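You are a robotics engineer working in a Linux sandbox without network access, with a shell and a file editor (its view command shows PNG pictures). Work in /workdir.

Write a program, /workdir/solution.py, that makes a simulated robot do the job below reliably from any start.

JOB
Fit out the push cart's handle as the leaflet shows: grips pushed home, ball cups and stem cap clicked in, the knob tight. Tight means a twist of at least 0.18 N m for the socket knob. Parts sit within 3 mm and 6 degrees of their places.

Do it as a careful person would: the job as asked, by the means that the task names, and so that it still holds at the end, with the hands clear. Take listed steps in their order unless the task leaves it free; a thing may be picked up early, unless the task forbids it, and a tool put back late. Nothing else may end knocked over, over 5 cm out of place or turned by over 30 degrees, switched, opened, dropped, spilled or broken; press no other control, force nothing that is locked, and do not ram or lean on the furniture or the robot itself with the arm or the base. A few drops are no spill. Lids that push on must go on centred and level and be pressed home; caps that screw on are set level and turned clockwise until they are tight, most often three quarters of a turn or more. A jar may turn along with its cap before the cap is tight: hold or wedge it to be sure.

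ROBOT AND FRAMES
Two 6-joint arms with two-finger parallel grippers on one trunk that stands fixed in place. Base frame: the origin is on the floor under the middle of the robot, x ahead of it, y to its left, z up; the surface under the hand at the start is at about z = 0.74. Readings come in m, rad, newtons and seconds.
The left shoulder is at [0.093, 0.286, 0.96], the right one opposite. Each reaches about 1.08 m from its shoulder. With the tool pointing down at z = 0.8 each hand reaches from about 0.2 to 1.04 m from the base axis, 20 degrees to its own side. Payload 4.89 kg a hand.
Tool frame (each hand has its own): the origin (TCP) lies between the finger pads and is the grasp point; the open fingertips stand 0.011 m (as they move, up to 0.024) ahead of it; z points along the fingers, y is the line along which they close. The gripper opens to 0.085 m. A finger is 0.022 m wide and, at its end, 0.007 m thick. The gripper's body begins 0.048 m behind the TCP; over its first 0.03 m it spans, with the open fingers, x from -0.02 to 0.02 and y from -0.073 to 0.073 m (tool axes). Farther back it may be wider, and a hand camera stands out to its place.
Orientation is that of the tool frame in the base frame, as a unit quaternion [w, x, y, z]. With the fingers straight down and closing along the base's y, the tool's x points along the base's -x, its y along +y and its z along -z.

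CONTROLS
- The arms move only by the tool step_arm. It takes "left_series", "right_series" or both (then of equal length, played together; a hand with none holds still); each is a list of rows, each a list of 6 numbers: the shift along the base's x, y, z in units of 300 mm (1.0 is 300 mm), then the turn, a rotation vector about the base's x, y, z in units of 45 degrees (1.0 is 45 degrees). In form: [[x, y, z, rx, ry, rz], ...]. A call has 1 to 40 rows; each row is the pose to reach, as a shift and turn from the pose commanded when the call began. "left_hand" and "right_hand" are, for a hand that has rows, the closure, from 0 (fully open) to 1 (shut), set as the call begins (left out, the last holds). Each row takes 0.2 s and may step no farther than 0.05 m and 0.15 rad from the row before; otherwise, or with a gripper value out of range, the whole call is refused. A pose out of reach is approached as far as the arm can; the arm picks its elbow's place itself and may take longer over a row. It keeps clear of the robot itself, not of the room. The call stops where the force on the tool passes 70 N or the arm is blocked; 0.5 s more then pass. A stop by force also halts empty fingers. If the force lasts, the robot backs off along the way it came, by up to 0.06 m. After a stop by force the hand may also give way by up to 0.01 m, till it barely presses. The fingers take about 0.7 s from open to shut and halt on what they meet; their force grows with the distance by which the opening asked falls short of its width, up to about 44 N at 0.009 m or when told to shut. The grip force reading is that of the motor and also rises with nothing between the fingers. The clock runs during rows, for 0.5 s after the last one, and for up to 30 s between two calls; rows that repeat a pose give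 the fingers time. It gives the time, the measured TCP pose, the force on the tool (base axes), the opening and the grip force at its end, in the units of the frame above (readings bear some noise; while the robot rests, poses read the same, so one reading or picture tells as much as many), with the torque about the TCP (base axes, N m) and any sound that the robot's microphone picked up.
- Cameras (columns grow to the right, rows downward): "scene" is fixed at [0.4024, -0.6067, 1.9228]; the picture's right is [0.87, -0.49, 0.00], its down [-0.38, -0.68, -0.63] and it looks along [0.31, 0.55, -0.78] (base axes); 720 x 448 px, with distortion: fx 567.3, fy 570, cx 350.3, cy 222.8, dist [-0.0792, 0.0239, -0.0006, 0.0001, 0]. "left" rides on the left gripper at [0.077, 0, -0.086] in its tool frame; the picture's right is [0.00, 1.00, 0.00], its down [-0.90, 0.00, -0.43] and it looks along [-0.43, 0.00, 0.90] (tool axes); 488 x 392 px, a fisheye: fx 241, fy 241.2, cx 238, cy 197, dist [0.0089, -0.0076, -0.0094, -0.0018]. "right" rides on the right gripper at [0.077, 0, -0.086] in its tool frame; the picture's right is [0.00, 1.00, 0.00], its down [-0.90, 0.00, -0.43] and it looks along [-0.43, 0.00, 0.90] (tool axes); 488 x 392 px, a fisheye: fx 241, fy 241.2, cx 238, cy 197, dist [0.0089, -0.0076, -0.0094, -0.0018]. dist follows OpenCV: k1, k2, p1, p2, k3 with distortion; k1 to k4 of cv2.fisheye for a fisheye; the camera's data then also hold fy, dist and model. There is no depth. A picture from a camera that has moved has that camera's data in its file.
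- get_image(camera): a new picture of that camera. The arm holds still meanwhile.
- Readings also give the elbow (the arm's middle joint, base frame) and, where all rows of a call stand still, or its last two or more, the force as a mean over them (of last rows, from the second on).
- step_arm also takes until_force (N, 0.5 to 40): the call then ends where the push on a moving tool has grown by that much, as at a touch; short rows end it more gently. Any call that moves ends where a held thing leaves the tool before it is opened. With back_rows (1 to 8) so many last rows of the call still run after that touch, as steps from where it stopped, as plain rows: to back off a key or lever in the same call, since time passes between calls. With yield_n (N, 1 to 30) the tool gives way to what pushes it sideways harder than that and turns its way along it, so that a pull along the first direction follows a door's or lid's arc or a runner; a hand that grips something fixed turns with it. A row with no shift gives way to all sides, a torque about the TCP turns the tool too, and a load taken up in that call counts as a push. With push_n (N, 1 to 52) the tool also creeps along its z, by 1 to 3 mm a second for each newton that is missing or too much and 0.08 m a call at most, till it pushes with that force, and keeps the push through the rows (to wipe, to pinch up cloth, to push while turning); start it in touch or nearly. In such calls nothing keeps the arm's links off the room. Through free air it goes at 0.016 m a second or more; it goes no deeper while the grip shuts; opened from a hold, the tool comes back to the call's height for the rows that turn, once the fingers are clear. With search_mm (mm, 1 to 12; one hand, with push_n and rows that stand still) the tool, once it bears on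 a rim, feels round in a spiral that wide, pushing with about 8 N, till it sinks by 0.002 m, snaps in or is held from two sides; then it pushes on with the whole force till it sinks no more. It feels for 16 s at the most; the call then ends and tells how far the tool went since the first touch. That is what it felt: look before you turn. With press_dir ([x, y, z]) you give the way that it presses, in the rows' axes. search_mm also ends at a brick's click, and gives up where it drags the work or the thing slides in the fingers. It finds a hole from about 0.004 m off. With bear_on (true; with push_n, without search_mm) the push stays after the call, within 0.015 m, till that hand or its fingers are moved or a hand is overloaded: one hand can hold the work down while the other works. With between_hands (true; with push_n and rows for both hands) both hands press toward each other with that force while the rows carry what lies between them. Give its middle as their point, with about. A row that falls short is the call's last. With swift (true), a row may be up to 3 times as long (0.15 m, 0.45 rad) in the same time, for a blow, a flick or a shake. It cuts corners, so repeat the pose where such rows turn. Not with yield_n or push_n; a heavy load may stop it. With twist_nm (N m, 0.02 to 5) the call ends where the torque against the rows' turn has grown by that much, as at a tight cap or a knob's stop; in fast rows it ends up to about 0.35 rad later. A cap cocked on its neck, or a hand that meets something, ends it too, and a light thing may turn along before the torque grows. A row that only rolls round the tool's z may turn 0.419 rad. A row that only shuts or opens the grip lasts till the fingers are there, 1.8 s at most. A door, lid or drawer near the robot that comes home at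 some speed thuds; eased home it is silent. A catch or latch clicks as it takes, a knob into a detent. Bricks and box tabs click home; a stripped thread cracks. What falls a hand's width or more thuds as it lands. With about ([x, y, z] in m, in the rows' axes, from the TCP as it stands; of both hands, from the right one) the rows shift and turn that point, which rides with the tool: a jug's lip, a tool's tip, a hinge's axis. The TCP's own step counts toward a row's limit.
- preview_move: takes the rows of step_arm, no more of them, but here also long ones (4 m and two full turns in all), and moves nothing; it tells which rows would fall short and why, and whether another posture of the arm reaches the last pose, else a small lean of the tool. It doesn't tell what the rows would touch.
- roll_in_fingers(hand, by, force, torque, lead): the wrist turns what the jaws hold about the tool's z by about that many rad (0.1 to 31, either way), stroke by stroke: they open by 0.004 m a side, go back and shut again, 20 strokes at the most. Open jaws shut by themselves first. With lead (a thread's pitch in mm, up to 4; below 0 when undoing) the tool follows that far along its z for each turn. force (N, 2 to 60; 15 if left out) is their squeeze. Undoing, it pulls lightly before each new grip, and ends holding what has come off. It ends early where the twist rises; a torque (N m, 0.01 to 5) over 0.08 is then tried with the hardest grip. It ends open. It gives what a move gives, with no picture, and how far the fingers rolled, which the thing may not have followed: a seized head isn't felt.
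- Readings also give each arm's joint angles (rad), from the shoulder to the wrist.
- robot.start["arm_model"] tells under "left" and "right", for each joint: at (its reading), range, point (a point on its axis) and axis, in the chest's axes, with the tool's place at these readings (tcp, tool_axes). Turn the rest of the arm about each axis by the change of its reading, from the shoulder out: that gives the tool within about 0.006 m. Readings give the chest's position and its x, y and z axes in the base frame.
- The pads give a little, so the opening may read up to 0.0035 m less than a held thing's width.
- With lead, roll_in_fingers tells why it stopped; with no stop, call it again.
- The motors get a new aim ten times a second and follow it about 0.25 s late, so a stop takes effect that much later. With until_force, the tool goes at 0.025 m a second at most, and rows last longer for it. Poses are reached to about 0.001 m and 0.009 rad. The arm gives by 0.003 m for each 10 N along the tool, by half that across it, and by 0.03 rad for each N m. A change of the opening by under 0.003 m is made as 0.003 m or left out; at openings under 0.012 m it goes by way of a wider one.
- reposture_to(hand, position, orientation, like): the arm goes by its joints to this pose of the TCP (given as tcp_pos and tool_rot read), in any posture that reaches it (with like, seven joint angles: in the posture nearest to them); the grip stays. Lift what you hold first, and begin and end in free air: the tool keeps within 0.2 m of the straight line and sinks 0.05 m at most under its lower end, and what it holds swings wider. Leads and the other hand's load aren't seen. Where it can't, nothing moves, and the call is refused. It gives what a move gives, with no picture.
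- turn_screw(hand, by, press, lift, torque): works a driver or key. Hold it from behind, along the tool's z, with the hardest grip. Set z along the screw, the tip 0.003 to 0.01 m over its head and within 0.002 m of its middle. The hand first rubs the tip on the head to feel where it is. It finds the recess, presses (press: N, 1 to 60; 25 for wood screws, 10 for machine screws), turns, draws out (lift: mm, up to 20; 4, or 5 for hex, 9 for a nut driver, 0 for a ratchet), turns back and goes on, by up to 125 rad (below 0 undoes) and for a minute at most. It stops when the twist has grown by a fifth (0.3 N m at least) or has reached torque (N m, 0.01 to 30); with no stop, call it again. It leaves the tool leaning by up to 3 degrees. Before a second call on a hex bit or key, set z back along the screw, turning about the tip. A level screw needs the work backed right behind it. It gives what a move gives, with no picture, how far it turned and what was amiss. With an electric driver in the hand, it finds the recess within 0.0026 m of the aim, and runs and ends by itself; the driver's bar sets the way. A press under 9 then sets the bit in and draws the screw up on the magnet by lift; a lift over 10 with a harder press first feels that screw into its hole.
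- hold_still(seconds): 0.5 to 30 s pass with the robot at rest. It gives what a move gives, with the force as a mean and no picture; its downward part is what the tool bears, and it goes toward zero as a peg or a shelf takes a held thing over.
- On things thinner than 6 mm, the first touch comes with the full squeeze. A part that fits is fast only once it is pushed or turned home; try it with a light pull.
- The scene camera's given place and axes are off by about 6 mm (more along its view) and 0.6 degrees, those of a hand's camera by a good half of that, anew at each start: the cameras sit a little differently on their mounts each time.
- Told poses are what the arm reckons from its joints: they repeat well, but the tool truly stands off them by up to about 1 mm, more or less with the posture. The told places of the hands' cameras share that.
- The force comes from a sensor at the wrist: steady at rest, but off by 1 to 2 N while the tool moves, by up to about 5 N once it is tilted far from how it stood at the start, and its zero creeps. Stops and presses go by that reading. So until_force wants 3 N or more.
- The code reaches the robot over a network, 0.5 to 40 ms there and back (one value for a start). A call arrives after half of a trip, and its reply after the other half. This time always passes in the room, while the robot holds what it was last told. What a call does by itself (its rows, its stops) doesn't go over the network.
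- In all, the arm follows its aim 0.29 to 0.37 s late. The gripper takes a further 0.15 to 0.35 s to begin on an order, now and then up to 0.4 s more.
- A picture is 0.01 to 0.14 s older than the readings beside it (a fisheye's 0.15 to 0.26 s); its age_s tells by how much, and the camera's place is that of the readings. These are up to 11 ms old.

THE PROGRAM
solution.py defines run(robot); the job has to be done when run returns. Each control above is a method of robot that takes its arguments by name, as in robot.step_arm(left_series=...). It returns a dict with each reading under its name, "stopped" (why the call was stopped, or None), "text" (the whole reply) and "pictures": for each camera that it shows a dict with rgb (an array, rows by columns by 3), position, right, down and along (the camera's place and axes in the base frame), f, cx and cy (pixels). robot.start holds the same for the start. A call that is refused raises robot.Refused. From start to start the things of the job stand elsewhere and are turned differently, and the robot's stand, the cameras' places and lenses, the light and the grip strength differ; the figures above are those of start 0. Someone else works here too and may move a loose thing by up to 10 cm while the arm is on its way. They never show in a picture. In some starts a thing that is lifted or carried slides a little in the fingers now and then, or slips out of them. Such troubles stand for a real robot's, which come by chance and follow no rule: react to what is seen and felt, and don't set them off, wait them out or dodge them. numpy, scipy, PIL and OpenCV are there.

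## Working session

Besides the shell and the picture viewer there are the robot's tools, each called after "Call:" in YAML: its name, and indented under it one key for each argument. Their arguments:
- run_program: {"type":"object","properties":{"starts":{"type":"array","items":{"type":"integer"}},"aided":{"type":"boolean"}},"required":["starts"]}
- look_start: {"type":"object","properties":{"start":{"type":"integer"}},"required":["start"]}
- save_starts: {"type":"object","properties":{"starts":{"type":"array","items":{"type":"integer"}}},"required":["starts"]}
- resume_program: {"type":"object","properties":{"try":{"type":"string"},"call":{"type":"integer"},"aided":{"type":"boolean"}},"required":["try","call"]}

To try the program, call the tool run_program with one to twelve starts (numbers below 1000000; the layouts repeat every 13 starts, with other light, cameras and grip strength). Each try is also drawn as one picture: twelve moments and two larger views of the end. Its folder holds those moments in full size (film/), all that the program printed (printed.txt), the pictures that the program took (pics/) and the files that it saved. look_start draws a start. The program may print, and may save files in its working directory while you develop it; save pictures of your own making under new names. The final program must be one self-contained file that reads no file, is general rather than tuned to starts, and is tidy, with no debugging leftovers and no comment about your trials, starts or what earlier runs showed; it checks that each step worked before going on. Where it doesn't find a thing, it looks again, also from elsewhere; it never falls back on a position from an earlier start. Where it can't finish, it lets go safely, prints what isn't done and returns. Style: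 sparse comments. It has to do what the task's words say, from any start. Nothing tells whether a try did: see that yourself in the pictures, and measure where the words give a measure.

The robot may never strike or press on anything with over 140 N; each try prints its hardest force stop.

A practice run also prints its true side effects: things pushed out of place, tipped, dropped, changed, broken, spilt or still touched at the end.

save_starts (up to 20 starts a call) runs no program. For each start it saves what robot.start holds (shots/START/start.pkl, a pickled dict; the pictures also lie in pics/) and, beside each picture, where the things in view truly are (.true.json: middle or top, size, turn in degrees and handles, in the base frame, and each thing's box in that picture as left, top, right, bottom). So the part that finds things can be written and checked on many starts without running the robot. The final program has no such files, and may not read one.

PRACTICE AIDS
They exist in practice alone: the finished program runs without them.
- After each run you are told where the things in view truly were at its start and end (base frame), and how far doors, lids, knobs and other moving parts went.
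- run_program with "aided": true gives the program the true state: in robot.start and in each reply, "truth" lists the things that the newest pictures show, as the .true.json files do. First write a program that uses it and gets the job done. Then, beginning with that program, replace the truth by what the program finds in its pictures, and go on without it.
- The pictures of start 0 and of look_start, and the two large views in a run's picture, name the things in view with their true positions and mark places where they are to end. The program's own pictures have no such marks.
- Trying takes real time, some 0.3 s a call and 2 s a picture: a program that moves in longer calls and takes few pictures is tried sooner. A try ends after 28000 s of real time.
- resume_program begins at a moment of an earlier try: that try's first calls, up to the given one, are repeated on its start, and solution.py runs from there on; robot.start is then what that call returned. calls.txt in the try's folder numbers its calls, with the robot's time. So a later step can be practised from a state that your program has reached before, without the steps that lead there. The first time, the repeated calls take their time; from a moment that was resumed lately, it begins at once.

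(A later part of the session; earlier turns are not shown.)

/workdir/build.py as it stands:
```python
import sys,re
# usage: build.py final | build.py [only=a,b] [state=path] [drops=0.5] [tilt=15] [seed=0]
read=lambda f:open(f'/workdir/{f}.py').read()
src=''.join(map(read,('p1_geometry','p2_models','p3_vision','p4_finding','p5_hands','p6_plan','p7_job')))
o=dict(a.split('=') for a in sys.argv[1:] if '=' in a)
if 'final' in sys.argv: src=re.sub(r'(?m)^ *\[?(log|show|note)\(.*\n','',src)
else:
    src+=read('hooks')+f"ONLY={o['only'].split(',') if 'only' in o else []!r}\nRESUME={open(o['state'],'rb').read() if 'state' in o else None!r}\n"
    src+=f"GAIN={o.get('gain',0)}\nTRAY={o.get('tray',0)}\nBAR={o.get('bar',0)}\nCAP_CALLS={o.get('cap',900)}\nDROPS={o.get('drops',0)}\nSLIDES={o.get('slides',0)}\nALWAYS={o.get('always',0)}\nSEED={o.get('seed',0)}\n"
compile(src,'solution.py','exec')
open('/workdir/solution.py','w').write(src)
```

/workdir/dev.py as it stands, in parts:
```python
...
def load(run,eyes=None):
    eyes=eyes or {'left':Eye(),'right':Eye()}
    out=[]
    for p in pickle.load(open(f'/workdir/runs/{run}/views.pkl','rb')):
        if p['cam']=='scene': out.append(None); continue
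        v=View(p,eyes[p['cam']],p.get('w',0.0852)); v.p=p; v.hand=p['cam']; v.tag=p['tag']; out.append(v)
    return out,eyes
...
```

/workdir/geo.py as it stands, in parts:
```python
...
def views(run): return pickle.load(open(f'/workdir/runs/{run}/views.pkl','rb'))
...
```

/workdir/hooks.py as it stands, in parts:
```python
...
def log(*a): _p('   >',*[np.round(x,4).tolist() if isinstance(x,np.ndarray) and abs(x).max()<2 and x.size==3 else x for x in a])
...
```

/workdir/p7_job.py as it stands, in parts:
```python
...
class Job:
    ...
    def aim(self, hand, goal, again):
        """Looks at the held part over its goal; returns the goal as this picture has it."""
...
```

```bash
cd /workdir && cat > t98.py <<'E'
import pickle,glob,collections,os,re,numpy as np
rows=[]
for d in sorted(glob.glob('runs/02[2-7]_start*')+glob.glob('runs/041_start*')):
    if not os.path.exists(d+'/views.pkl'): continue
    V=pickle.load(open(d+'/views.pkl','rb')); N=pickle.load(open(d+'/notes.pkl','rb')); L=open(d+'/log.txt').read()
    byn={int(v['tag']):v for v in V}
    def tilt(n,y):
        for k in sorted(byn):
            if k>=n:
                t=[t for t in byn[k]['truth'] or [] if 'tee' in t['name'] and abs(t['centre'][1]-y)<.006 and abs(t['centre'][0]-.869)<.006]
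                if t: return t[0]
    for i,e in enumerate(N):
        if e['what']=='done' and e['kind']=='golf tee':
            y=e['pose'][1,3]; aim=[a for a in N[:i] if a['what']=='aim'][-1]
            held=[t for t in byn[aim['n']]['truth'] or [] if 'tee' in t['name'] and t['centre'][2]>.81]
            first=tilt(aim['n']+1,y); last=tilt(max(byn)-3,y)
            if not first or not last: continue
            T=aim['tool']; rows.append((d[5:].replace('_start','_'),round(y,3),e['side'][0],held[0]['tilt'] if held else -1,first['tilt'],last['tilt'],round(np.degrees(np.arccos(-T[2,2]))),round(np.degrees(np.arctan2(T[1,1],T[0,1]))),first['centre'][:2]))
A=np.array([r[3:7] for r in rows]); print(len(rows))
print('first->last',sorted(collections.Counter((a[1],a[2]) for a in A.tolist()).items()))
for h in range(-1,8): print('held',h,np.bincount(A[A[:,0]==h,1].clip(0,7),minlength=7))
for lo,hi in((0,8),(8,20),(20,30),(30,60)): print('pitch',lo,np.bincount(A[(A[:,3]>=lo)&(A[:,3]<hi),1].clip(0,7),minlength=7))
for r in rows:
    if r[5]>=6: print(r)
E
python3 t98.py
```

```text
133
first->last [((0, 0), 18), ((1, 1), 19), ((2, 2), 20), ((2, 6), 1), ((3, 3), 25), ((4, 4), 28), ((5, 5), 19), ((6, 6), 3)]
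held -1 [0 0 0 0 0 0 0]
held 0 [4 2 8 2 3 2 1]
held 1 [11  8  8 11 11  6  1]
held 2 [3 1 2 3 5 7 0]
held 3 [0 6 1 4 5 2 0]
held 4 [0 1 2 1 1 1 1]
held 5 [0 0 0 1 1 0 0]
held 6 [0 1 0 2 0 0 0]
held 7 [0 0 0 0 2 1 0]
pitch 0 [0 0 0 0 0 0 0]
pitch 8 [11 11 10  8  9 13  0]
pitch 20 [ 6  7 10 15 18  6  3]
pitch 30 [1 1 1 2 1 0 0]
('022_51', np.float64(0.078), 'r', 0, 6, 6, 26, 120, [0.87, 0.078])
('023_60', np.float64(0.076), 'r', 0, 2, 6, 16, 120, [0.87, 0.078])
('023_65', np.float64(0.05), 'r', 1, 6, 6, 26, 165, [0.869, 0.048])
('024_77', np.float64(0.048), 'r', 4, 6, 6, 26, 165, [0.869, 0.048])
```

```bash
cd /workdir && ls && grep -n "def in_place" -A25 p*.py
```

```text
__pycache__
alt1.py
base.py
build.py
cal.pkl
cal_cam.pkl
cal_tool.pkl
dev.py
e1.py
e2.py
e3.py
e4.py
e5.py
fit0.py
g.sh
g2.sh
g3.py
geo.py
hooks.py
o1.txt
o2.txt
old
ov.py
p1_geometry.py
p2_models.py
p3_vision.py
p4_finding.py
p5_hands.py
p6_plan.py
p7_job.py
pics
runs
shots
slides.py
solution.py
start0
stats.py
sub.py
t1.py
t10.py
t11.py
t12.py
t13.py
t14.py
t15.py
t16.py
t17.py
t18.py
t2.py
t20.py
t21.py
t22.py
t23.py
t24.py
t3.py
t30.py
t31.py
t32.py
t33.py
t34.py
t35.py
t36.py
t37.py
t38.py
t39.py
t4.py
t40.py
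t41.py
t42.py
t43.py
t44.py
t45.py
t46.py
t47.py
t48.py
t49.py
t5.py
t50.py
t51.py
t52.py
t53.py
t54.py
t55.py
t56.py
t57.py
t6.py
t60.py
t61.py
t62.py
t63.py
t64.py
t65.py
t66.py
t67.py
t68.py
t7.py
t70.py
t71.py
t72.py
t73.py
t74.py
t75.py
t76.py
t77.py
t78.py
t79.py
t8.py
t80.py
t81.py
t82.py
t83.py
t84.py
t85.py
t86.py
t87.py
t88.py
t89.py
t9.py
t90.py
t91.py
t92.py
t93.py
t94.py
t95.py
t96.py
t97.py
t98.py
top.py
unused.py
v
x1.py
p7_job.py:23:def in_place(kind, pose, goal):
p7_job.py-24-    """Whether a part is seen in its seat; a tee has play in its hole."""
p7_job.py-25-    axis = 0 if kind is GRIPS else 2
p7_job.py-26-    lean = 0 if kind is BALLS else np.arccos(min(abs(pose[:3, axis] @ goal[:3, axis]), 1))
p7_job.py-27-    off = norm(carry(pose, kind.shape.middle) - carry(goal, kind.shape.middle))
p7_job.py-28-    play = 1.6 if kind is TEES else 1
p7_job.py-29-    return off < 3.3 * play * MM and lean < 5.5 * play * DEG
p7_job.py-30-
p7_job.py-31-
p7_job.py-32-class Job:
p7_job.py-33-    def __init__(self, robot):
p7_job.py-34-        self.rig = Rig(robot)
p7_job.py-35-        self.hands = self.rig.hands
p7_job.py-36-        self.parts, self.fixtures, self.console = [], [], {}
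p7_job.py-37-        self.corner = AREA_LOW
p7_job.py-38-
p7_job.py-39-    @property
p7_job.py-40-    def bench(self):
p7_job.py-41-        return BENCHTOP, frame([*self.corner, BENCH])
p7_job.py-42-
p7_job.py-43-    def things(self, hand=None, but=(), loose=True):
p7_job.py-44-        console = self.console.get(hand or self.hands[0])
p7_job.py-45-        return [(shape, console) for shape in (BODY, BOARD, STUDS) if console is not None] + self.fixtures + [
p7_job.py-46-            (part.kind.shape, part.pose) for part in self.parts
p7_job.py-47-            if part not in but and not part.lost and (loose or part.seated)]
p7_job.py-48-
```

```bash
cd /workdir && cat p7_job.py
```

```text
# ---------------------------------------------------------------- the job

FAR_CORNER = np.array([1.12, 0.6])
SEARCH_ORDER = [BALLS, LIDS, SOCKETS, CAPS, CUPS, BRUSHES, TEES, PENCILS, HOLDERS, GRIPS, TUBES, KNOBS]
GRIP_LANES = Shape([slab(BAR_X - 35, BAR_X + 35, -BAR_END - 125, BAR_END + 125, -50, 60)])
TIGHT_TWIST = 0.3
SURE = 0.66


def vantage(x, y, z, yaw=0, pitch=0):
    return frame([x, y, z], pointing(yaw * DEG, pitch * DEG))


def upright(part):
    """A part's pose; for a tee in its rack, without the lean that the jaws will take out of it."""
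    if part.kind is not TEES or part.fallen:
        return part.pose
    return pivoted(part.pose, swing(part.pose[:3, 2], UP), np.array(TEES.hold) * MM)


def in_place(kind, pose, goal):
    """Whether a part is seen in its seat; a tee has play in its hole."""
    axis = 0 if kind is GRIPS else 2
    lean = 0 if kind is BALLS else np.arccos(min(abs(pose[:3, axis] @ goal[:3, axis]), 1))
    off = norm(carry(pose, kind.shape.middle) - carry(goal, kind.shape.middle))
    play = 1.6 if kind is TEES else 1
    return off < 3.3 * play * MM and lean < 5.5 * play * DEG


class Job:
    def __init__(self, robot):
        self.rig = Rig(robot)
        self.hands = self.rig.hands
        self.parts, self.fixtures, self.console = [], [], {}
        self.corner = AREA_LOW

    @property
    def bench(self):
        return BENCHTOP, frame([*self.corner, BENCH])

    def things(self, hand=None, but=(), loose=True):
        console = self.console.get(hand or self.hands[0])
        return [(shape, console) for shape in (BODY, BOARD, STUDS) if console is not None] + self.fixtures + [
            (part.kind.shape, part.pose) for part in self.parts
            if part not in but and not part.lost and (loose or part.seated)]

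    def filled(self, kinds):
        return [(kind.shape, self.console[self.hands[0]] @ seat) for kind in kinds for seat in kind.seats]

    def plan_seating(self, part, seat, things):
        if part.fallen and part.kind not in PEGS:
            return None
        goals = {hand: self.console[hand] @ seat for hand in self.hands}
        return next(plan_moves(self.hands, part, [goals], things, True), None)

    # ------------------------------------------------------------ looking

    def first_look(self):
        views = []
        for x, apart in ((0.8, 0.28), (0.7, 0.2), (0.88, 0.38)):
            self.rig.move_both([vantage(x, 0.12 + hand.sign * apart, 0.97) for hand in self.hands])
            views += [hand.look() for hand in self.hands]
            rough = spot(views, CONSOLE, frame(DECK * UP, yaw=-45 * DEG), 90 * DEG, cell=4 * MM, most=1)
            if rough:
                return views, rough[0][0]
        raise DeadEnd("the console was not found")

    def survey(self):
        """Measures the console with each hand's camera, and finds the parts."""
        left, right = self.hands
        views, console = self.first_look()
        close = {left: [vantage(0.03, 0.04, 0.11), vantage(0.03, 0.03, 0.1, -80), vantage(0.07, 0.03, 0.1, -10, 28),
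                        vantage(-0.01, 0.11, 0.1, 70)],
                 right: [vantage(0.025, -0.075, 0.11, 10), vantage(0.01, -0.065, 0.11, 90),
                         vantage(0.07, -0.07, 0.11, 25, 28), vantage(-0.01, -0.15, 0.11, -50)]}
        wide = {left: [vantage(0.92, 0.42, 0.92, 0, 20), vantage(0.72, 0.38, 0.93)],
                right: [vantage(0.92, -0.24, 0.93, 0, 25), vantage(0.72, -0.25, 0.95, -20)]}
        for near, far in ((left, right), (right, left)):
            own = []
            for pose, other in itertools.zip_longest(close[near], wide[far]):
                goals = {near: console @ pose, far: far.tool if other is None else other}
                self.rig.move_both([goals[left], goals[right]])
                own.append(near.look())
                views += own[-1:] + ([] if other is None else [far.look()])
            measured = calibrate(own, console)
            if measured is None:
                raise Trouble("the console was not seen clearly")
            self.console[near] = measured
            log("calibration", near.side, measured[:3, 3], near.eye.seat * 1e3)
        self.corner = spot_bench_corner(views)
        for kind in SEARCH_ORDER:
            poses = find(views, kind, self.things(), self.corner, FAR_CORNER, len(kind.seats))
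            self.parts += [Part(kind, pose) for pose in poses]
            self.parts += [Part(kind, console, lost=True) for _ in kind.seats[len(poses):]]
        self.fixtures += spot_leaflet(views, self.things())
        for kinds, margin, height in (([BALLS], 24, 12), (PEGS, 21, 20)):
            row = [part.pose for part in self.parts if part.kind in kinds and not part.lost]
            self.fixtures += [rack_under(row, margin, height)] if len(row) > 1 else []
        log("missing", [part.kind.name for part in self.parts if part.lost])
        return True

    def look_from(self, hand, pose, avoid=()):
        self.travel(hand, pose, OPEN, avoid=avoid)
        return hand.look()

    def look_around(self, part, place, height):
        """Looks at a place from three sides, and keeps clear of the part whichever way up it may be there."""
        hands = sorted(self.hands, key=lambda hand: abs(hand.base[1] - place[1]))
        tall = np.ptp(part.kind.shape.points[:, 2])
        space = Shape([rod(45, 0, max(place[2] - BENCH + tall / 2, tall) / MM)]), frame([*place[:2], BENCH])
        return [self.look_from(hand, pose, [space])
                for hand, pose in viewpoints(hands, place, self.things(but=[part]), space, height)]

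    def inspect(self, part, place, guesses=()):
        """Looks closely at a place; returns the part's pose if it is there, and how sure that is."""
        known, views = self.things(but=[part]), self.look_around(part, place, 0.065)
        pose, support = fit_anyhow(views, part.kind, known, self.bench, place, guesses) if len(views) > 1 else (None, 0)
        log("inspected", part.kind.name, place, len(views), None if pose is None else (carry(pose, part.kind.shape.middle).round(4).tolist(), round(tilt_of(pose))), keep(part, place, known, len(views)))
        [show(view, [] if pose is None else [(part.kind.shape, pose)], f"inspect{k}") for k, view in enumerate(views)]
        return pose, support

    def search(self, part, views=()):
        """Finds a part again, near where it was or else anywhere on the bench; returns whether it did."""
        kind, near, views, tried, best = part.kind, part.middle[:2], list(views), [], 0
        part.lost = part.strayed = True
        for reach in (0.18, 1.0):
            if reach < 1:
                views += self.look_around(part, np.r_[np.clip(near, self.corner, [0.92, 0.56]), BENCH + 0.02], 0.16)
            else:
                views += [self.look_from(self.hands[y < 0.09], vantage(x, y, 0.96, 0, pitch))
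                          for y in (0.45, 0.22, -0.02, -0.26) for x, pitch in ((0.7, 0), (0.9, 20))]
            low, high = np.maximum(near - reach, self.corner), np.minimum(near + reach, FAR_CORNER)
            for lead in leads(views, kind, self.things(), self.bench, low, high):
                if best < SURE and all(norm(lead - other) > 0.025 for other in tried):
                    tried.append(lead)
                    pose, support = self.inspect(part, lead)
                    if support > best:
                        part.pose, best = pose, support
            if best > (SURE if kind.shape.colour == "dark" and part.fallen else 0):
                break
        part.lost = not best
        note("refound", self.hands[0], part) if best else 0
        return not part.lost

    def sight(self, hand, part):
        """Looks at a loose part from where the hand is; returns whether it is about where it was."""
        view, before = hand.look(), part.middle
        pose, quality = refine([view], part.kind, part.pose, self.things(hand, [part]), 5)
        log("sighted", part.kind.name, between(part.pose, pose) * 1e3, round(quality, 2))
        show(view, [(part.kind.shape, pose)], "take")
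        if quality > 0.35:
            part.pose = pose
            return norm(part.middle - before) < 5 * MM
        hover, opening, labelled = hand.tool, hand.width, part.pose
        unmoved = self.search(part, [view]) and norm(part.middle - before) <= 5 * MM
        if not unmoved or part.kind not in RACKED or part.fallen:
            return False
        part.pose = frame(part.pose[:3, 3], turn(swing(labelled[:3, 2], part.pose[:3, 2])) @ labelled[:3, :3])
        self.travel(hand, hover, opening)
        return True

    # ------------------------------------------------------------ carrying

    def travel(self, hand, goal, opening=None, avoid=()):
        for other in self.hands:
            if other is not hand and norm(between(other.tool, other.home)[:3]) > 0.02:
                self.hop(other, other.home, avoid=avoid)
        self.hop(hand, goal, opening, 2, avoid)

    def hop(self, hand, goal, opening=None, rest=0, avoid=()):
        things = [*self.things(hand, [hand.part]), *avoid]
        if hand.part:
            hand.follow(low_route(hand, goal, things, self.corner[0]) + [goal] * (rest + 1))
        else:
            corners = high_route(hand, goal, max(hand.width, opening or 0), things)
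            hand.move(*corners, opening=opening, stride=0.045, rest=rest)

    def take(self, part, plan):
        hand, kind = plan.hand, part.kind
        grasp = upright(part) @ plan.spin @ plan.grasp
        top = carry(part.pose, kind.shape.points)[:, 2].max()
        self.travel(hand, shifted(grasp, max(top + 0.036 - grasp[2, 3], 0.03) * UP), plan.opening)
        if not self.sight(hand, part):
            raise Trouble(f"the {kind.name} has moved")
        grasp = upright(part) @ plan.spin @ plan.grasp
        above = shifted(grasp, (hand.tool[2, 3] - grasp[2, 3] - 0.006) * UP)
        hand.move(above)
        if plan.room < 3 * MM or part.fallen:
            hand.settle(above)
        slim = kind in (TEES, PENCILS) and 60 < tilt_of(part.pose) < 120
        for _ in range(2):
            if hand.tool[2, 3] - grasp[2, 3] > (-1 if slim else 2) * MM:
                hand.feel(shifted(grasp, -4 * MM * slim * UP), 5 if slim else 6, 5 * MM if slim else 0.01)
        caught = hand.tool[2, 3] - grasp[2, 3] < (8 if part.fallen and kind in (TUBES, SOCKETS) else 3) * MM
        if caught:
            hand.jaws(26 * MM if kind is GRIPS else 0)
            log("grasp miss", between(hand.tool, grasp) * 1e3, hand.width)
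            caught = hand.grips(kind)
        if not caught:
            part.failures.append(grasp)
            hand.jaws(plan.opening)
            hand.move(above)
            raise Trouble(f"the {kind.name} was not caught")
        part.pose = part.pose @ plan.spin
        hand.part, hand.held = part, inv(hand.tool) @ part.pose
        hand.held[1, 3] -= (inv(hand.tool) @ grasp)[1, 3]
        note("grasped", hand)
        if kind not in PEGS or part.fallen:
            shift = way_clear(hand, part, self.things(hand, [part]))
            if shift.any():
                log("drawing out", shift * 1e3)
                hand.move(shifted(hand.tool, 2 * MM * UP), shifted(hand.tool, shift), stride=0.01)
        hand.move(shifted(hand.tool, (0.024 if kind in PEGS else 0.012) * UP), stride=0.012)

    def check_hold(self, hand, refit=refit_held):
        """Looks how the part sits in the fingers; returns the picture and how well the part was seen."""
        view, part = hand.look(), hand.part
        held, support = refit(view, part.kind, hand.held, self.things(hand, [part]))
        log("held", between(hand.held, held) * 1e3, round(support, 2))
        note("aim", hand)
        hand.held = held
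        return view, support

    def let_go(self, hand):
        part = hand.part
        part.pose, hand.part = hand.tool @ hand.held, None
        hand.jaws((part.kind.width + 6) * MM)
        hand.move(*raised(hand.tool, 15, 45), stride=0.02, rest=2)

    def set_down(self, hand, goal):
        """Puts the held part on the bench or back in its rack."""
        part = hand.part
        self.travel(hand, shifted(goal, 0.035 * UP) @ inv(hand.held))
        self.check_hold(hand)
        hand.move(shifted(goal, 0.025 * UP) @ inv(hand.held))
        hand.feel(shifted(goal, -0.008 * UP) @ inv(hand.held), 4)
        self.let_go(hand)
        part.lost = part.fallen or abs(part.pose[2, 3] - goal[2, 3]) > 4 * MM
        part.pose = frame([*part.pose[:2, 3], goal[2, 3]], goal[:3, :3])

    def free_places(self, part, things):
        """Places on the bench that stay clear of the whole job, the nearest first."""
        kind, console = part.kind, self.console[self.hands[0]]
        seat = console @ kind.seats[0]
        things = things + self.filled(STEPS)
        if not all(other.seated for other in self.parts if other.kind is GRIPS):
            things.append((GRIP_LANES, console))
        length, size = [kind.shape.radius] * 2 if kind in PEGS else np.ptp(kind.shape.points[:, :2], axis=0) / 2
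        low = self.corner + [size, length] + 0.02 + 0.05 * (part.fallen or kind is BALLS)
        grid = np.dstack(np.meshgrid(*map(np.arange, low, (1.0, 0.56 - length), (0.015, 0.015)))).reshape(-1, 2)
        body = [end * (length - size) * seat[:3, 0] + (BENCH + z) * UP for end in (-1, 1) for z in (0.008, 0.03, 0.055)]
        room = np.min([shape.distances(pose, np.c_[grid, np.zeros(len(grid))] + point, 0.15)
                       for shape, pose in things for point in body], 0) - size
        cost = norm(grid - part.middle[:2], axis=1) + 0.5 * norm(grid - seat[:2, 3], axis=1) \
            + 6 * np.maximum((0.08 if part.fallen else 0.04) - room, 0)
        spots = [grid[k] for k in np.argsort(cost) if room[k] > (-0.015 if kind in PEGS else 0.012)]
        return [dict.fromkeys(self.hands, frame([*xy, BENCH], seat[:3, :3])) for xy in spots[:90:6] + spots[90:390:20]]

    def plan_aside(self, part, things, roundabout=False):
        """A move that turns a fallen part up or makes a part ready to fit; if roundabout, one that leads to that."""
        kind = part.kind
        later = things + self.filled(STEPS[:STEPS.index(kind)])
        plans = plan_moves(self.hands, part, self.free_places(part, things), things, False)
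        for plan in itertools.islice(plans, 4 if roundabout else None):
            moved = Part(kind, plan.goal)
            if (moved.fallen and tilt_of(moved.pose) < tilt_of(part.pose) - 40
                    or self.plan_seating(moved, kind.seats[0], later) or roundabout and self.plan_aside(moved, things)):
                return plan
        return None

    def set_aside(self, part):
        """Moves a part to a free place; returns whether there was a way to."""
        things = self.things(but=[part])
        plan = self.plan_aside(part, things) or part.fallen and self.plan_aside(part, things, True)
        if plan:
            log("===== aside", part.kind.name, plan.hand.side, round(plan.room * 1e3, 1), plan.goal[:3, 3], pitches(part, plan), round(tilt_of(plan.goal)))
< truncated lines 279-309 >
...n the fingers as it should")
        log("foot", round(self.short(hand, goal) - kind.entry, 1))
        hand.held = shifted(hand.held, (kind.entry - self.short(hand, goal)) * MM * UP @ hand.tool[:3, :3])
        hand.move(*raised(hand.tool, 8), lined_up(kind, goal) @ inv(hand.held), stride=0.01, rest=2)

    def aim(self, hand, goal, again):
        """Looks at the held part over its goal; returns the goal as this picture has it."""
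        part, console, taken = hand.part, self.console[hand], hand.held
        view, support = self.check_hold(hand, refit_peg if part.kind in PEGS else refit_held)
        if part.kind in PEGS and (again or not support):
            self.feel_foot(hand, goal)
            view, support = self.check_hold(hand, partial(refit_peg, felt=True))
        elif norm(between(taken, hand.held)[:3]) > 8 * MM:
            self.travel(hand, lined_up(part.kind, goal) @ inv(hand.held))
            view, support = self.check_hold(hand)
        held = (part.kind.shape, view.tool @ hand.held)
        seen, sure = fit_pose([view], CONSOLE, console, steps(x=0.7, y=0.7, z=0.2), (2, 2),
                              self.things(hand, [part])[3:] + [held])
        log("console", between(console, seen) * 1e3, round(sure, 2))
        show(view, [held, (CONSOLE, seen)], "aim")
        if support < 0.35:
            raise Trouble(f"the {part.kind.name} does not sit in the fingers as it should")
        return seen @ inv(console) @ goal if sure > 0.4 else goal

    def enter(self, hand, goal):
        """Leads the held part into its seat till it bears; returns the goal as last seen."""
        kind = hand.part.kind
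        way = way_out(kind, goal)
        enough = {GRIPS: kind.entry - 8, KNOBS: 7.4, LIDS: 3, BALLS: 3}.get(kind, kind.entry / 2)
        for attempt, (ahead, aside) in enumerate(((0, 0), (0, 0), (1.6, 0), (-1.6, 0), (0, 1.2), (0, -1.2))):
            start = lined_up(kind, goal) @ inv(hand.held)
            hand.move(start, stride=0.01, rest=2) if attempt else self.travel(hand, start)
            side = hand.tool[:3, 1]
            seen = shifted(self.aim(hand, goal, attempt > 0), (ahead * np.cross(side, way) + aside * side) * MM)
            home = seen @ inv(hand.held)
            mouth = shifted(home, way * (kind.entry + 2.5) * MM)
            self.rig.snaps = 0
            touched = hand.feel(mouth, 5)
            if not touched:
                hand.settle(mouth)
                depth = {GRIPS: kind.entry - 15}.get(kind, -6) * MM
                touched = kind is TEES and hand.feel(shifted(home, way * (kind.entry - 4) * MM), 3, 1.5 * MM)
                touched = touched or hand.feel(shifted(home, way * depth), 8 if kind is GRIPS else 4)
            log("first touch", touched, round(self.short(hand, seen), 2), between(hand.tool, home) * 1e3)
            if self.short(hand, seen) > enough and kind is not TEES:
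                with suppress(Trouble):    # a part that slips here may well be in its seat; the next look tells
                    hand.search(-way, min(4 + 2 * attempt, 8))
                log("searched", round(self.short(hand, seen), 2), between(hand.tool, home) * 1e3)
            if self.short(hand, seen) <= enough and (touched or kind is GRIPS):
                return seen
            hand.move(shifted(hand.tool, way * max(kind.entry + 8 - self.short(hand, seen), 8) * MM), stride=0.005)
        hand.part.failures.append(goal @ inv(hand.held))
        raise Trouble(f"the {kind.name} did not go in")

    def gap_left(self, hand, part, goal):
        """Looks how far a grip that has been let go is from its collar."""
        view, way, others = hand.look(), way_out(GRIPS, goal), self.things(hand, [part])
        freedom = [np.r_[way * MM, 0, 0, 0]] + steps(x=0.4, z=0.3, rx=0.3, rz=0.3)
        guesses = [shifted(goal, way * out * MM) for out in range(0, 100, 12)]
        fits = [fit_pose([view], GRIP, guess, freedom, (8, 2), others) for guess in guesses]
        pose, support = max(fits, key=lambda fit: fit[1])
        log("gap", round(between(goal, pose)[:3] @ way * 1e3, 1), round(support, 2), _true(GRIPS, goal[:3, 3]) and _true(GRIPS, goal[:3, 3])["centre"])
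        show(view, [(GRIP, pose)], "gap")
        if support < 0.75:
            pose, _ = self.inspect(part, carry(guesses[2], GRIP.middle), guesses)
        if pose is None or norm(np.cross(between(goal, pose)[:3], way)) > 5 * MM:
            part.lost = True
            raise Trouble("the foam grip is not on the bar")
        return between(goal, pose)[:3] @ way

    def push_home(self, hand, goal):
        """Pushes a grip up to its collar, with a fresh hold as long as a gap shows and shrinks."""
        part, way, held, gap = hand.part, way_out(GRIPS, goal), hand.held, np.inf
        for _ in range(5):
            stopped = False
            with suppress(Trouble):
                hand.jaws(0)
                beyond = shifted(hand.tool, -way * (self.short(hand, goal) + 18) * MM)
                stopped = hand.feel(beyond, 32)
                # The arm eases off after a stop and takes the grip along, so it bears on again while the jaws open.
                hand.play([shifted(hand.tool, -way * 4 * MM)] * 2, start=None if stopped else beyond)
            log("pushed", round(self.short(hand, goal), 2))
            self.let_go(hand)
            before, gap = gap, self.gap_left(hand, part, goal)
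            if stopped and gap < 2.2 * MM or before - 0.7 * MM < gap < 4 * MM:
                return
            part.pose = shifted(goal, gap * way)
            self.travel(hand, *raised(part.pose @ inv(held), 45), (GRIPS.width + 12) * MM)
            hand.move(part.pose @ inv(held), stride=0.01, rest=2)
            hand.part = part
        self.let_go(hand)
        raise DeadEnd("a foam grip does not go home")

    def click_in(self, hand, goal):
        """Presses a cup or the cap till it snaps: first in the jaws, then with the fingertips on its top."""
        kind = hand.part.kind
        hand.push(-UP, 28, 8 * MM)
        log("pressed", round(self.short(hand, goal), 2), self.rig.snaps)
        self.let_go(hand)
        opening = 26 * MM if kind is CUPS else 0
        top = carry(goal, kind.shape.points)[:, 2].max() + finger_joints(opening)[1] * MM
        pose = frame([*goal[:2, 3], top], turn(swing(hand.tool[:3, 2], -UP)) @ hand.tool[:3, :3])
        for force in (28, 38):
            if not self.rig.snaps:
                hand.move(*raised(pose, 14), opening=opening, stride=0.01, rest=3)
                hand.push(-UP, force, 16 * MM)
                log("fingertips", (hand.tool[2, 3] - top) / MM, self.rig.snaps)
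                hand.move(*raised(pose, 35), stride=0.02, rest=2)

    def tighten(self, hand, goal):
        """Turns the knob down a lobe at a time, and the last of the way by degrees."""
        grasp, aim = inv(hand.held), hand.tool
        start = frame([*goal[:2, 3], (hand.tool @ hand.held)[2, 3]], goal[:3, :3])
        idle = hand.reading("wrist_torque")[2]

        def pose(angle, down=0.0):
            return shifted(start, -(min(0.15 * stroke, 3) + down) * MM * UP) @ frame(yaw=-angle * DEG) @ grasp

        for stroke in range(50):
            angle = 0
            while angle < 70:
                arc = [pose(a, 1.5 * (stroke < 3)) for a in np.arange(72, angle, -6)[::-1]]
                stopped = hand.play(arc + [pose(72)], start=aim, twist_nm=0.25)
                aim, angle = (hand.tool, yaw_of(grasp @ inv(hand.tool) @ start) / DEG) if stopped else (pose(72), 72)
                twists = []
                while stopped and (len(twists) < 3 or twists[-1] > 0.11) and len(twists) < 20:
                    angle += 1.2
                    hand.play([pose(angle)] * 3, start=aim)
                    aim = pose(angle)
                    twists.append(hand.reading("wrist_torque")[2] - idle)
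                    log("twist", stroke, round(angle, 1), round(twists[-1], 2))
                    if sum(twists[-2:]) / 2 > TIGHT_TWIST:
                        self.let_go(hand)
                        return
            hand.jaws((KNOBS.width + 8) * MM)
            idle = (idle + hand.reading("wrist_torque")[2]) / 2
            hand.play([pose(a) for a in np.linspace(angle, 0, 12)[1:]], start=aim)
            aim = pose(0)
            hand.jaws(0)
            if not hand.grips(KNOBS):
                raise Trouble("the knob came off its stud")
        self.let_go(hand)
        raise DeadEnd("the knob does not get tight")

    def seat(self, part, plan):
        hand, kind, goal = plan.hand, part.kind, plan.goal
        if kind is KNOBS:
            goal = stroke_start(hand, goal, plan.grasp, self.things(hand, [part]))
        goal = self.enter(hand, goal)
        fasten = {GRIPS: self.push_home, CAPS: self.click_in, CUPS: self.click_in, KNOBS: self.tighten}.get(kind)
        fasten(hand, goal) if fasten else self.let_go(hand)
        if kind is KNOBS:
            goal = frame(goal[:3, 3], part.pose[:3, :3])
        elif kind is not GRIPS:
            self.confirm(hand, part, goal)
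        note("done", hand, part)
        part.pose, part.seated = goal, True

    def confirm(self, hand, part, goal):
        """Looks whether a part that has been let go sits in its seat; in doubt, from all sides."""
        kind, view, others = part.kind, hand.look(), self.things(hand, [part])
        pose, support = fit_pose([view], kind.shape, goal, steps(x=0.5, y=0.5, z=0.3, rx=1, ry=1), (2, 2), others)
        coloured = view.filling(kind.shape, pose, others)[1]
        log("seated", between(goal, pose) * 1e3, round(coloured, 2), round(support, 2))
        show(view, [(kind.shape, pose)], "done")
        heard = self.rig.snaps or kind not in (CAPS, CUPS)
        if heard and support > (0.4 if kind is TEES else 0.55) and coloured > 0.35 and in_place(kind, pose, goal):
            return
        pose, _ = self.inspect(part, carry(goal, kind.shape.middle), [goal])
        if pose is None or part.kind is not BALLS and pose[2, 2] < 0 or not in_place(kind, pose, goal):
            part.pose, part.lost, part.strayed = goal if pose is None else pose, pose is None, True
            raise Trouble(f"the {kind.name} does not sit in its place")

    # ------------------------------------------------------------ the steps

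    def advance(self, kind, seat):
        """Fits a part to the seat and returns True, or else moves one thing that stands in the way of that."""
        loose = sorted((part for part in self.parts if part.kind is kind and not part.seated),
                       key=lambda part: -part.strayed - part.pose[1, 3] * (np.sign(seat[1, 3]) if kind is GRIPS else 1))
        if not loose:
            part = Part(kind, self.console[self.hands[0]] @ seat)
            if not self.search(part):
                raise DeadEnd(f"no {kind.name} was found")
            self.parts.append(part)
            return False
        movable = [part for part in self.parts if not part.seated and (part.kind not in RACKED or part.strayed)]
        for part in loose:
            plan = self.plan_seating(part, seat, self.things(but=[part]))
            if plan and not crowding(part, plan, [other for other in movable if other is not part], 3 * MM):
                log("=====", kind.name, plan.hand.side, round(plan.room * 1e3, 1), round(plan.cost, 2), pitches(part, plan))
                self.take(part, plan)
                self.seat(part, plan)
                return True
            if part.fallen and not plan and self.set_aside(part):
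                return False
        for move, part in itertools.product((self.set_aside, self.drag), loose):
            others = [other for other in movable if other is not part]
            plan = self.plan_seating(part, seat, self.things(but=movable + [part]))
            crowd = crowding(part, plan, others, ROOMY) if plan else []
            if any(map(move, crowd + [part] * (part in movable))):
                return False
        raise DeadEnd(f"there is no way to get at the {kind.name}")

    def free_hemmed(self):
        """Moves a part aside that earlier steps would hem in; returns whether none is left."""
        for part in self.parts:
            earlier = self.filled(STEPS[:STEPS.index(part.kind)])
            if part.kind not in RACKED and clearance(part.kind.shape.points, [part.pose], earlier, 0.05) < 0.045:
                plan = self.plan_seating(part, part.kind.seats[0], self.things(loose=False) + earlier)
                if (plan is None or plan.room < 4 * MM) and self.set_aside(part):
                    return False
        return True

    def put_away(self, hand):
        """Puts down what a hand still holds after a mishap."""
        part = hand.part
        if not hand.grips(part.kind):
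            part.pose, part.lost, hand.part = hand.tool @ hand.held, True, None
            note("dropped", hand, part)
            return
        hand.move(shifted(hand.tool, 0.02 * UP))
        things = self.things(but=[part])
        places = [] if part.kind in RACKED else self.free_places(part, things)
        plan = next(plan_moves(self.hands, part, places, things, False), None)
        self.set_down(hand, plan.goal if plan else part.pose)

    def recover(self):
        for hand in self.hands:
            if hand.part:
                self.put_away(hand)
        for part in [part for part in self.parts if part.lost]:
            if not self.search(part):
                self.parts.remove(part)

    def persist(self, step, *arguments):
        """Repeats a step until it reports that it is done, and clears up after each mishap."""
        reason = "it makes no headway"
        for _ in range(12):
            try:
                self.recover()
                if step(*arguments):
                    return
            except Trouble as trouble:
                log("TROUBLE", trouble)
                reason = trouble
        raise DeadEnd(reason)

    def withdraw(self):
        """Leaves both hands empty and clear of the work."""
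        for hand in self.hands:
            with suppress(Trouble):
                if hand.part:
                    self.put_away(hand)
            with suppress(Trouble):
                if hand.part:
                    hand.feel(shifted(hand.tool, (BENCH - hand.tool[2, 3]) * UP), 4, 0.01)
                    self.let_go(hand)
            with suppress(Trouble):
                self.hop(hand, hand.home)


def run(robot):
    job = Job(robot)
    remaining = [(kind, seat) for kind in STEPS for seat in kind.seats]
    try:
        job.persist(job.survey)
        job.persist(job.free_hemmed)
        while remaining:
            job.persist(job.advance, *remaining[0])
            remaining.pop(0)
    except DeadEnd as reason:
        print(f"Stopped: {reason}. Not fitted: {', '.join(kind.name for kind, _ in remaining)}.")
    else:
        print("The handle is fitted out.")
    finally:
        job.withdraw()
```

```bash
cd /workdir && python3 build.py final && wc -l solution.py && awk 'length>120' solution.py | head; python3 unused.py; grep -n -E "log\(|show\(|note\(|_true|pickle|open\(" solution.py; python3 -m py_compile solution.py && cp solution.py old/final_042.py; grep -n "#" solution.py | head -40
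```

```text
2145 solution.py
unused def run
343:BURNT = np.log([248, 258])
377:        self.level = np.log(cv2.GaussianBlur(self.rgb.astype(np.float32), (0, 0), 0.7) + 6)
21:# ---------------------------------------------------------------- geometry
194:# ---------------------------------------------------------------- the gripper
228:# ---------------------------------------------------------------- the console
229:# Its frame: the middle cup hole on its top face; x away from the bar, y along the bar.
249:# The same as an obstacle, with its tray cut out.
254:# ---------------------------------------------------------------- the parts
302:    entry: float             # its way from the mouth of its seat to home
303:    width: float             # what the jaws close on
304:    hold: tuple              # the middle of that
305:    tip: float               # the lowest that the fingertips may come
306:    period: float = 0        # the turn after which it looks the same; 0 if it is round
307:    keyed: bool = False      # whether it has to be turned one way in its seat
308:    rest: float = 0          # its height over the bench as it is laid out
310:    across: tuple = (0,)     # the ways that the hand may head
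311:    around: tuple = (0,)     # turns of the whole grasp about the part's axis
312:    along: tuple = (0,)      # shifts of the whole grasp along the part's x
337:# ---------------------------------------------------------------- vision
626:        # The last unknown: blur makes a whole outline look a little too wide or too narrow.
645:# ---------------------------------------------------------------- finding things
995:# ---------------------------------------------------------------- the arms
999:GIVE = 0.6 * MM          # per newton
1017:    bearing: float           # of the arm's plane
1018:    stretch: float           # from the shoulder to the wrist
1020:    fold: float              # 1 where the wrist's axes line up
1021:    joints: np.ndarray       # points in the wrist's housings
1171:# ---------------------------------------------------------------- planning
1180:    lost: bool = False       # its pose is only where it was last known
1181:    strayed: bool = False    # it has had to be found again
1183:    failures: list = field(default_factory=list)    # tool poses in which it could not be taken or seated
1197:    grasp: np.ndarray        # the tool in the part's frame
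1198:    spin: np.ndarray         # relabels the part's pose by one of its symmetries
1261:            cost += (hook[0] < -0.015) + 9 * norm(hook[:2])    # best in the camera's sight and near the jaws
1595:# ---------------------------------------------------------------- the job
1650:    # ------------------------------------------------------------ looking
1749:    # ------------------------------------------------------------ carrying
1875:    # ------------------------------------------------------------ seating
1928:                with suppress(Trouble):    # a part that slips here may well be in its seat; the next look tells
1959:                # The arm eases off after a stop and takes the grip along, so it bears on again while the jaws open.
2046:    # ------------------------------------------------------------ the steps
```

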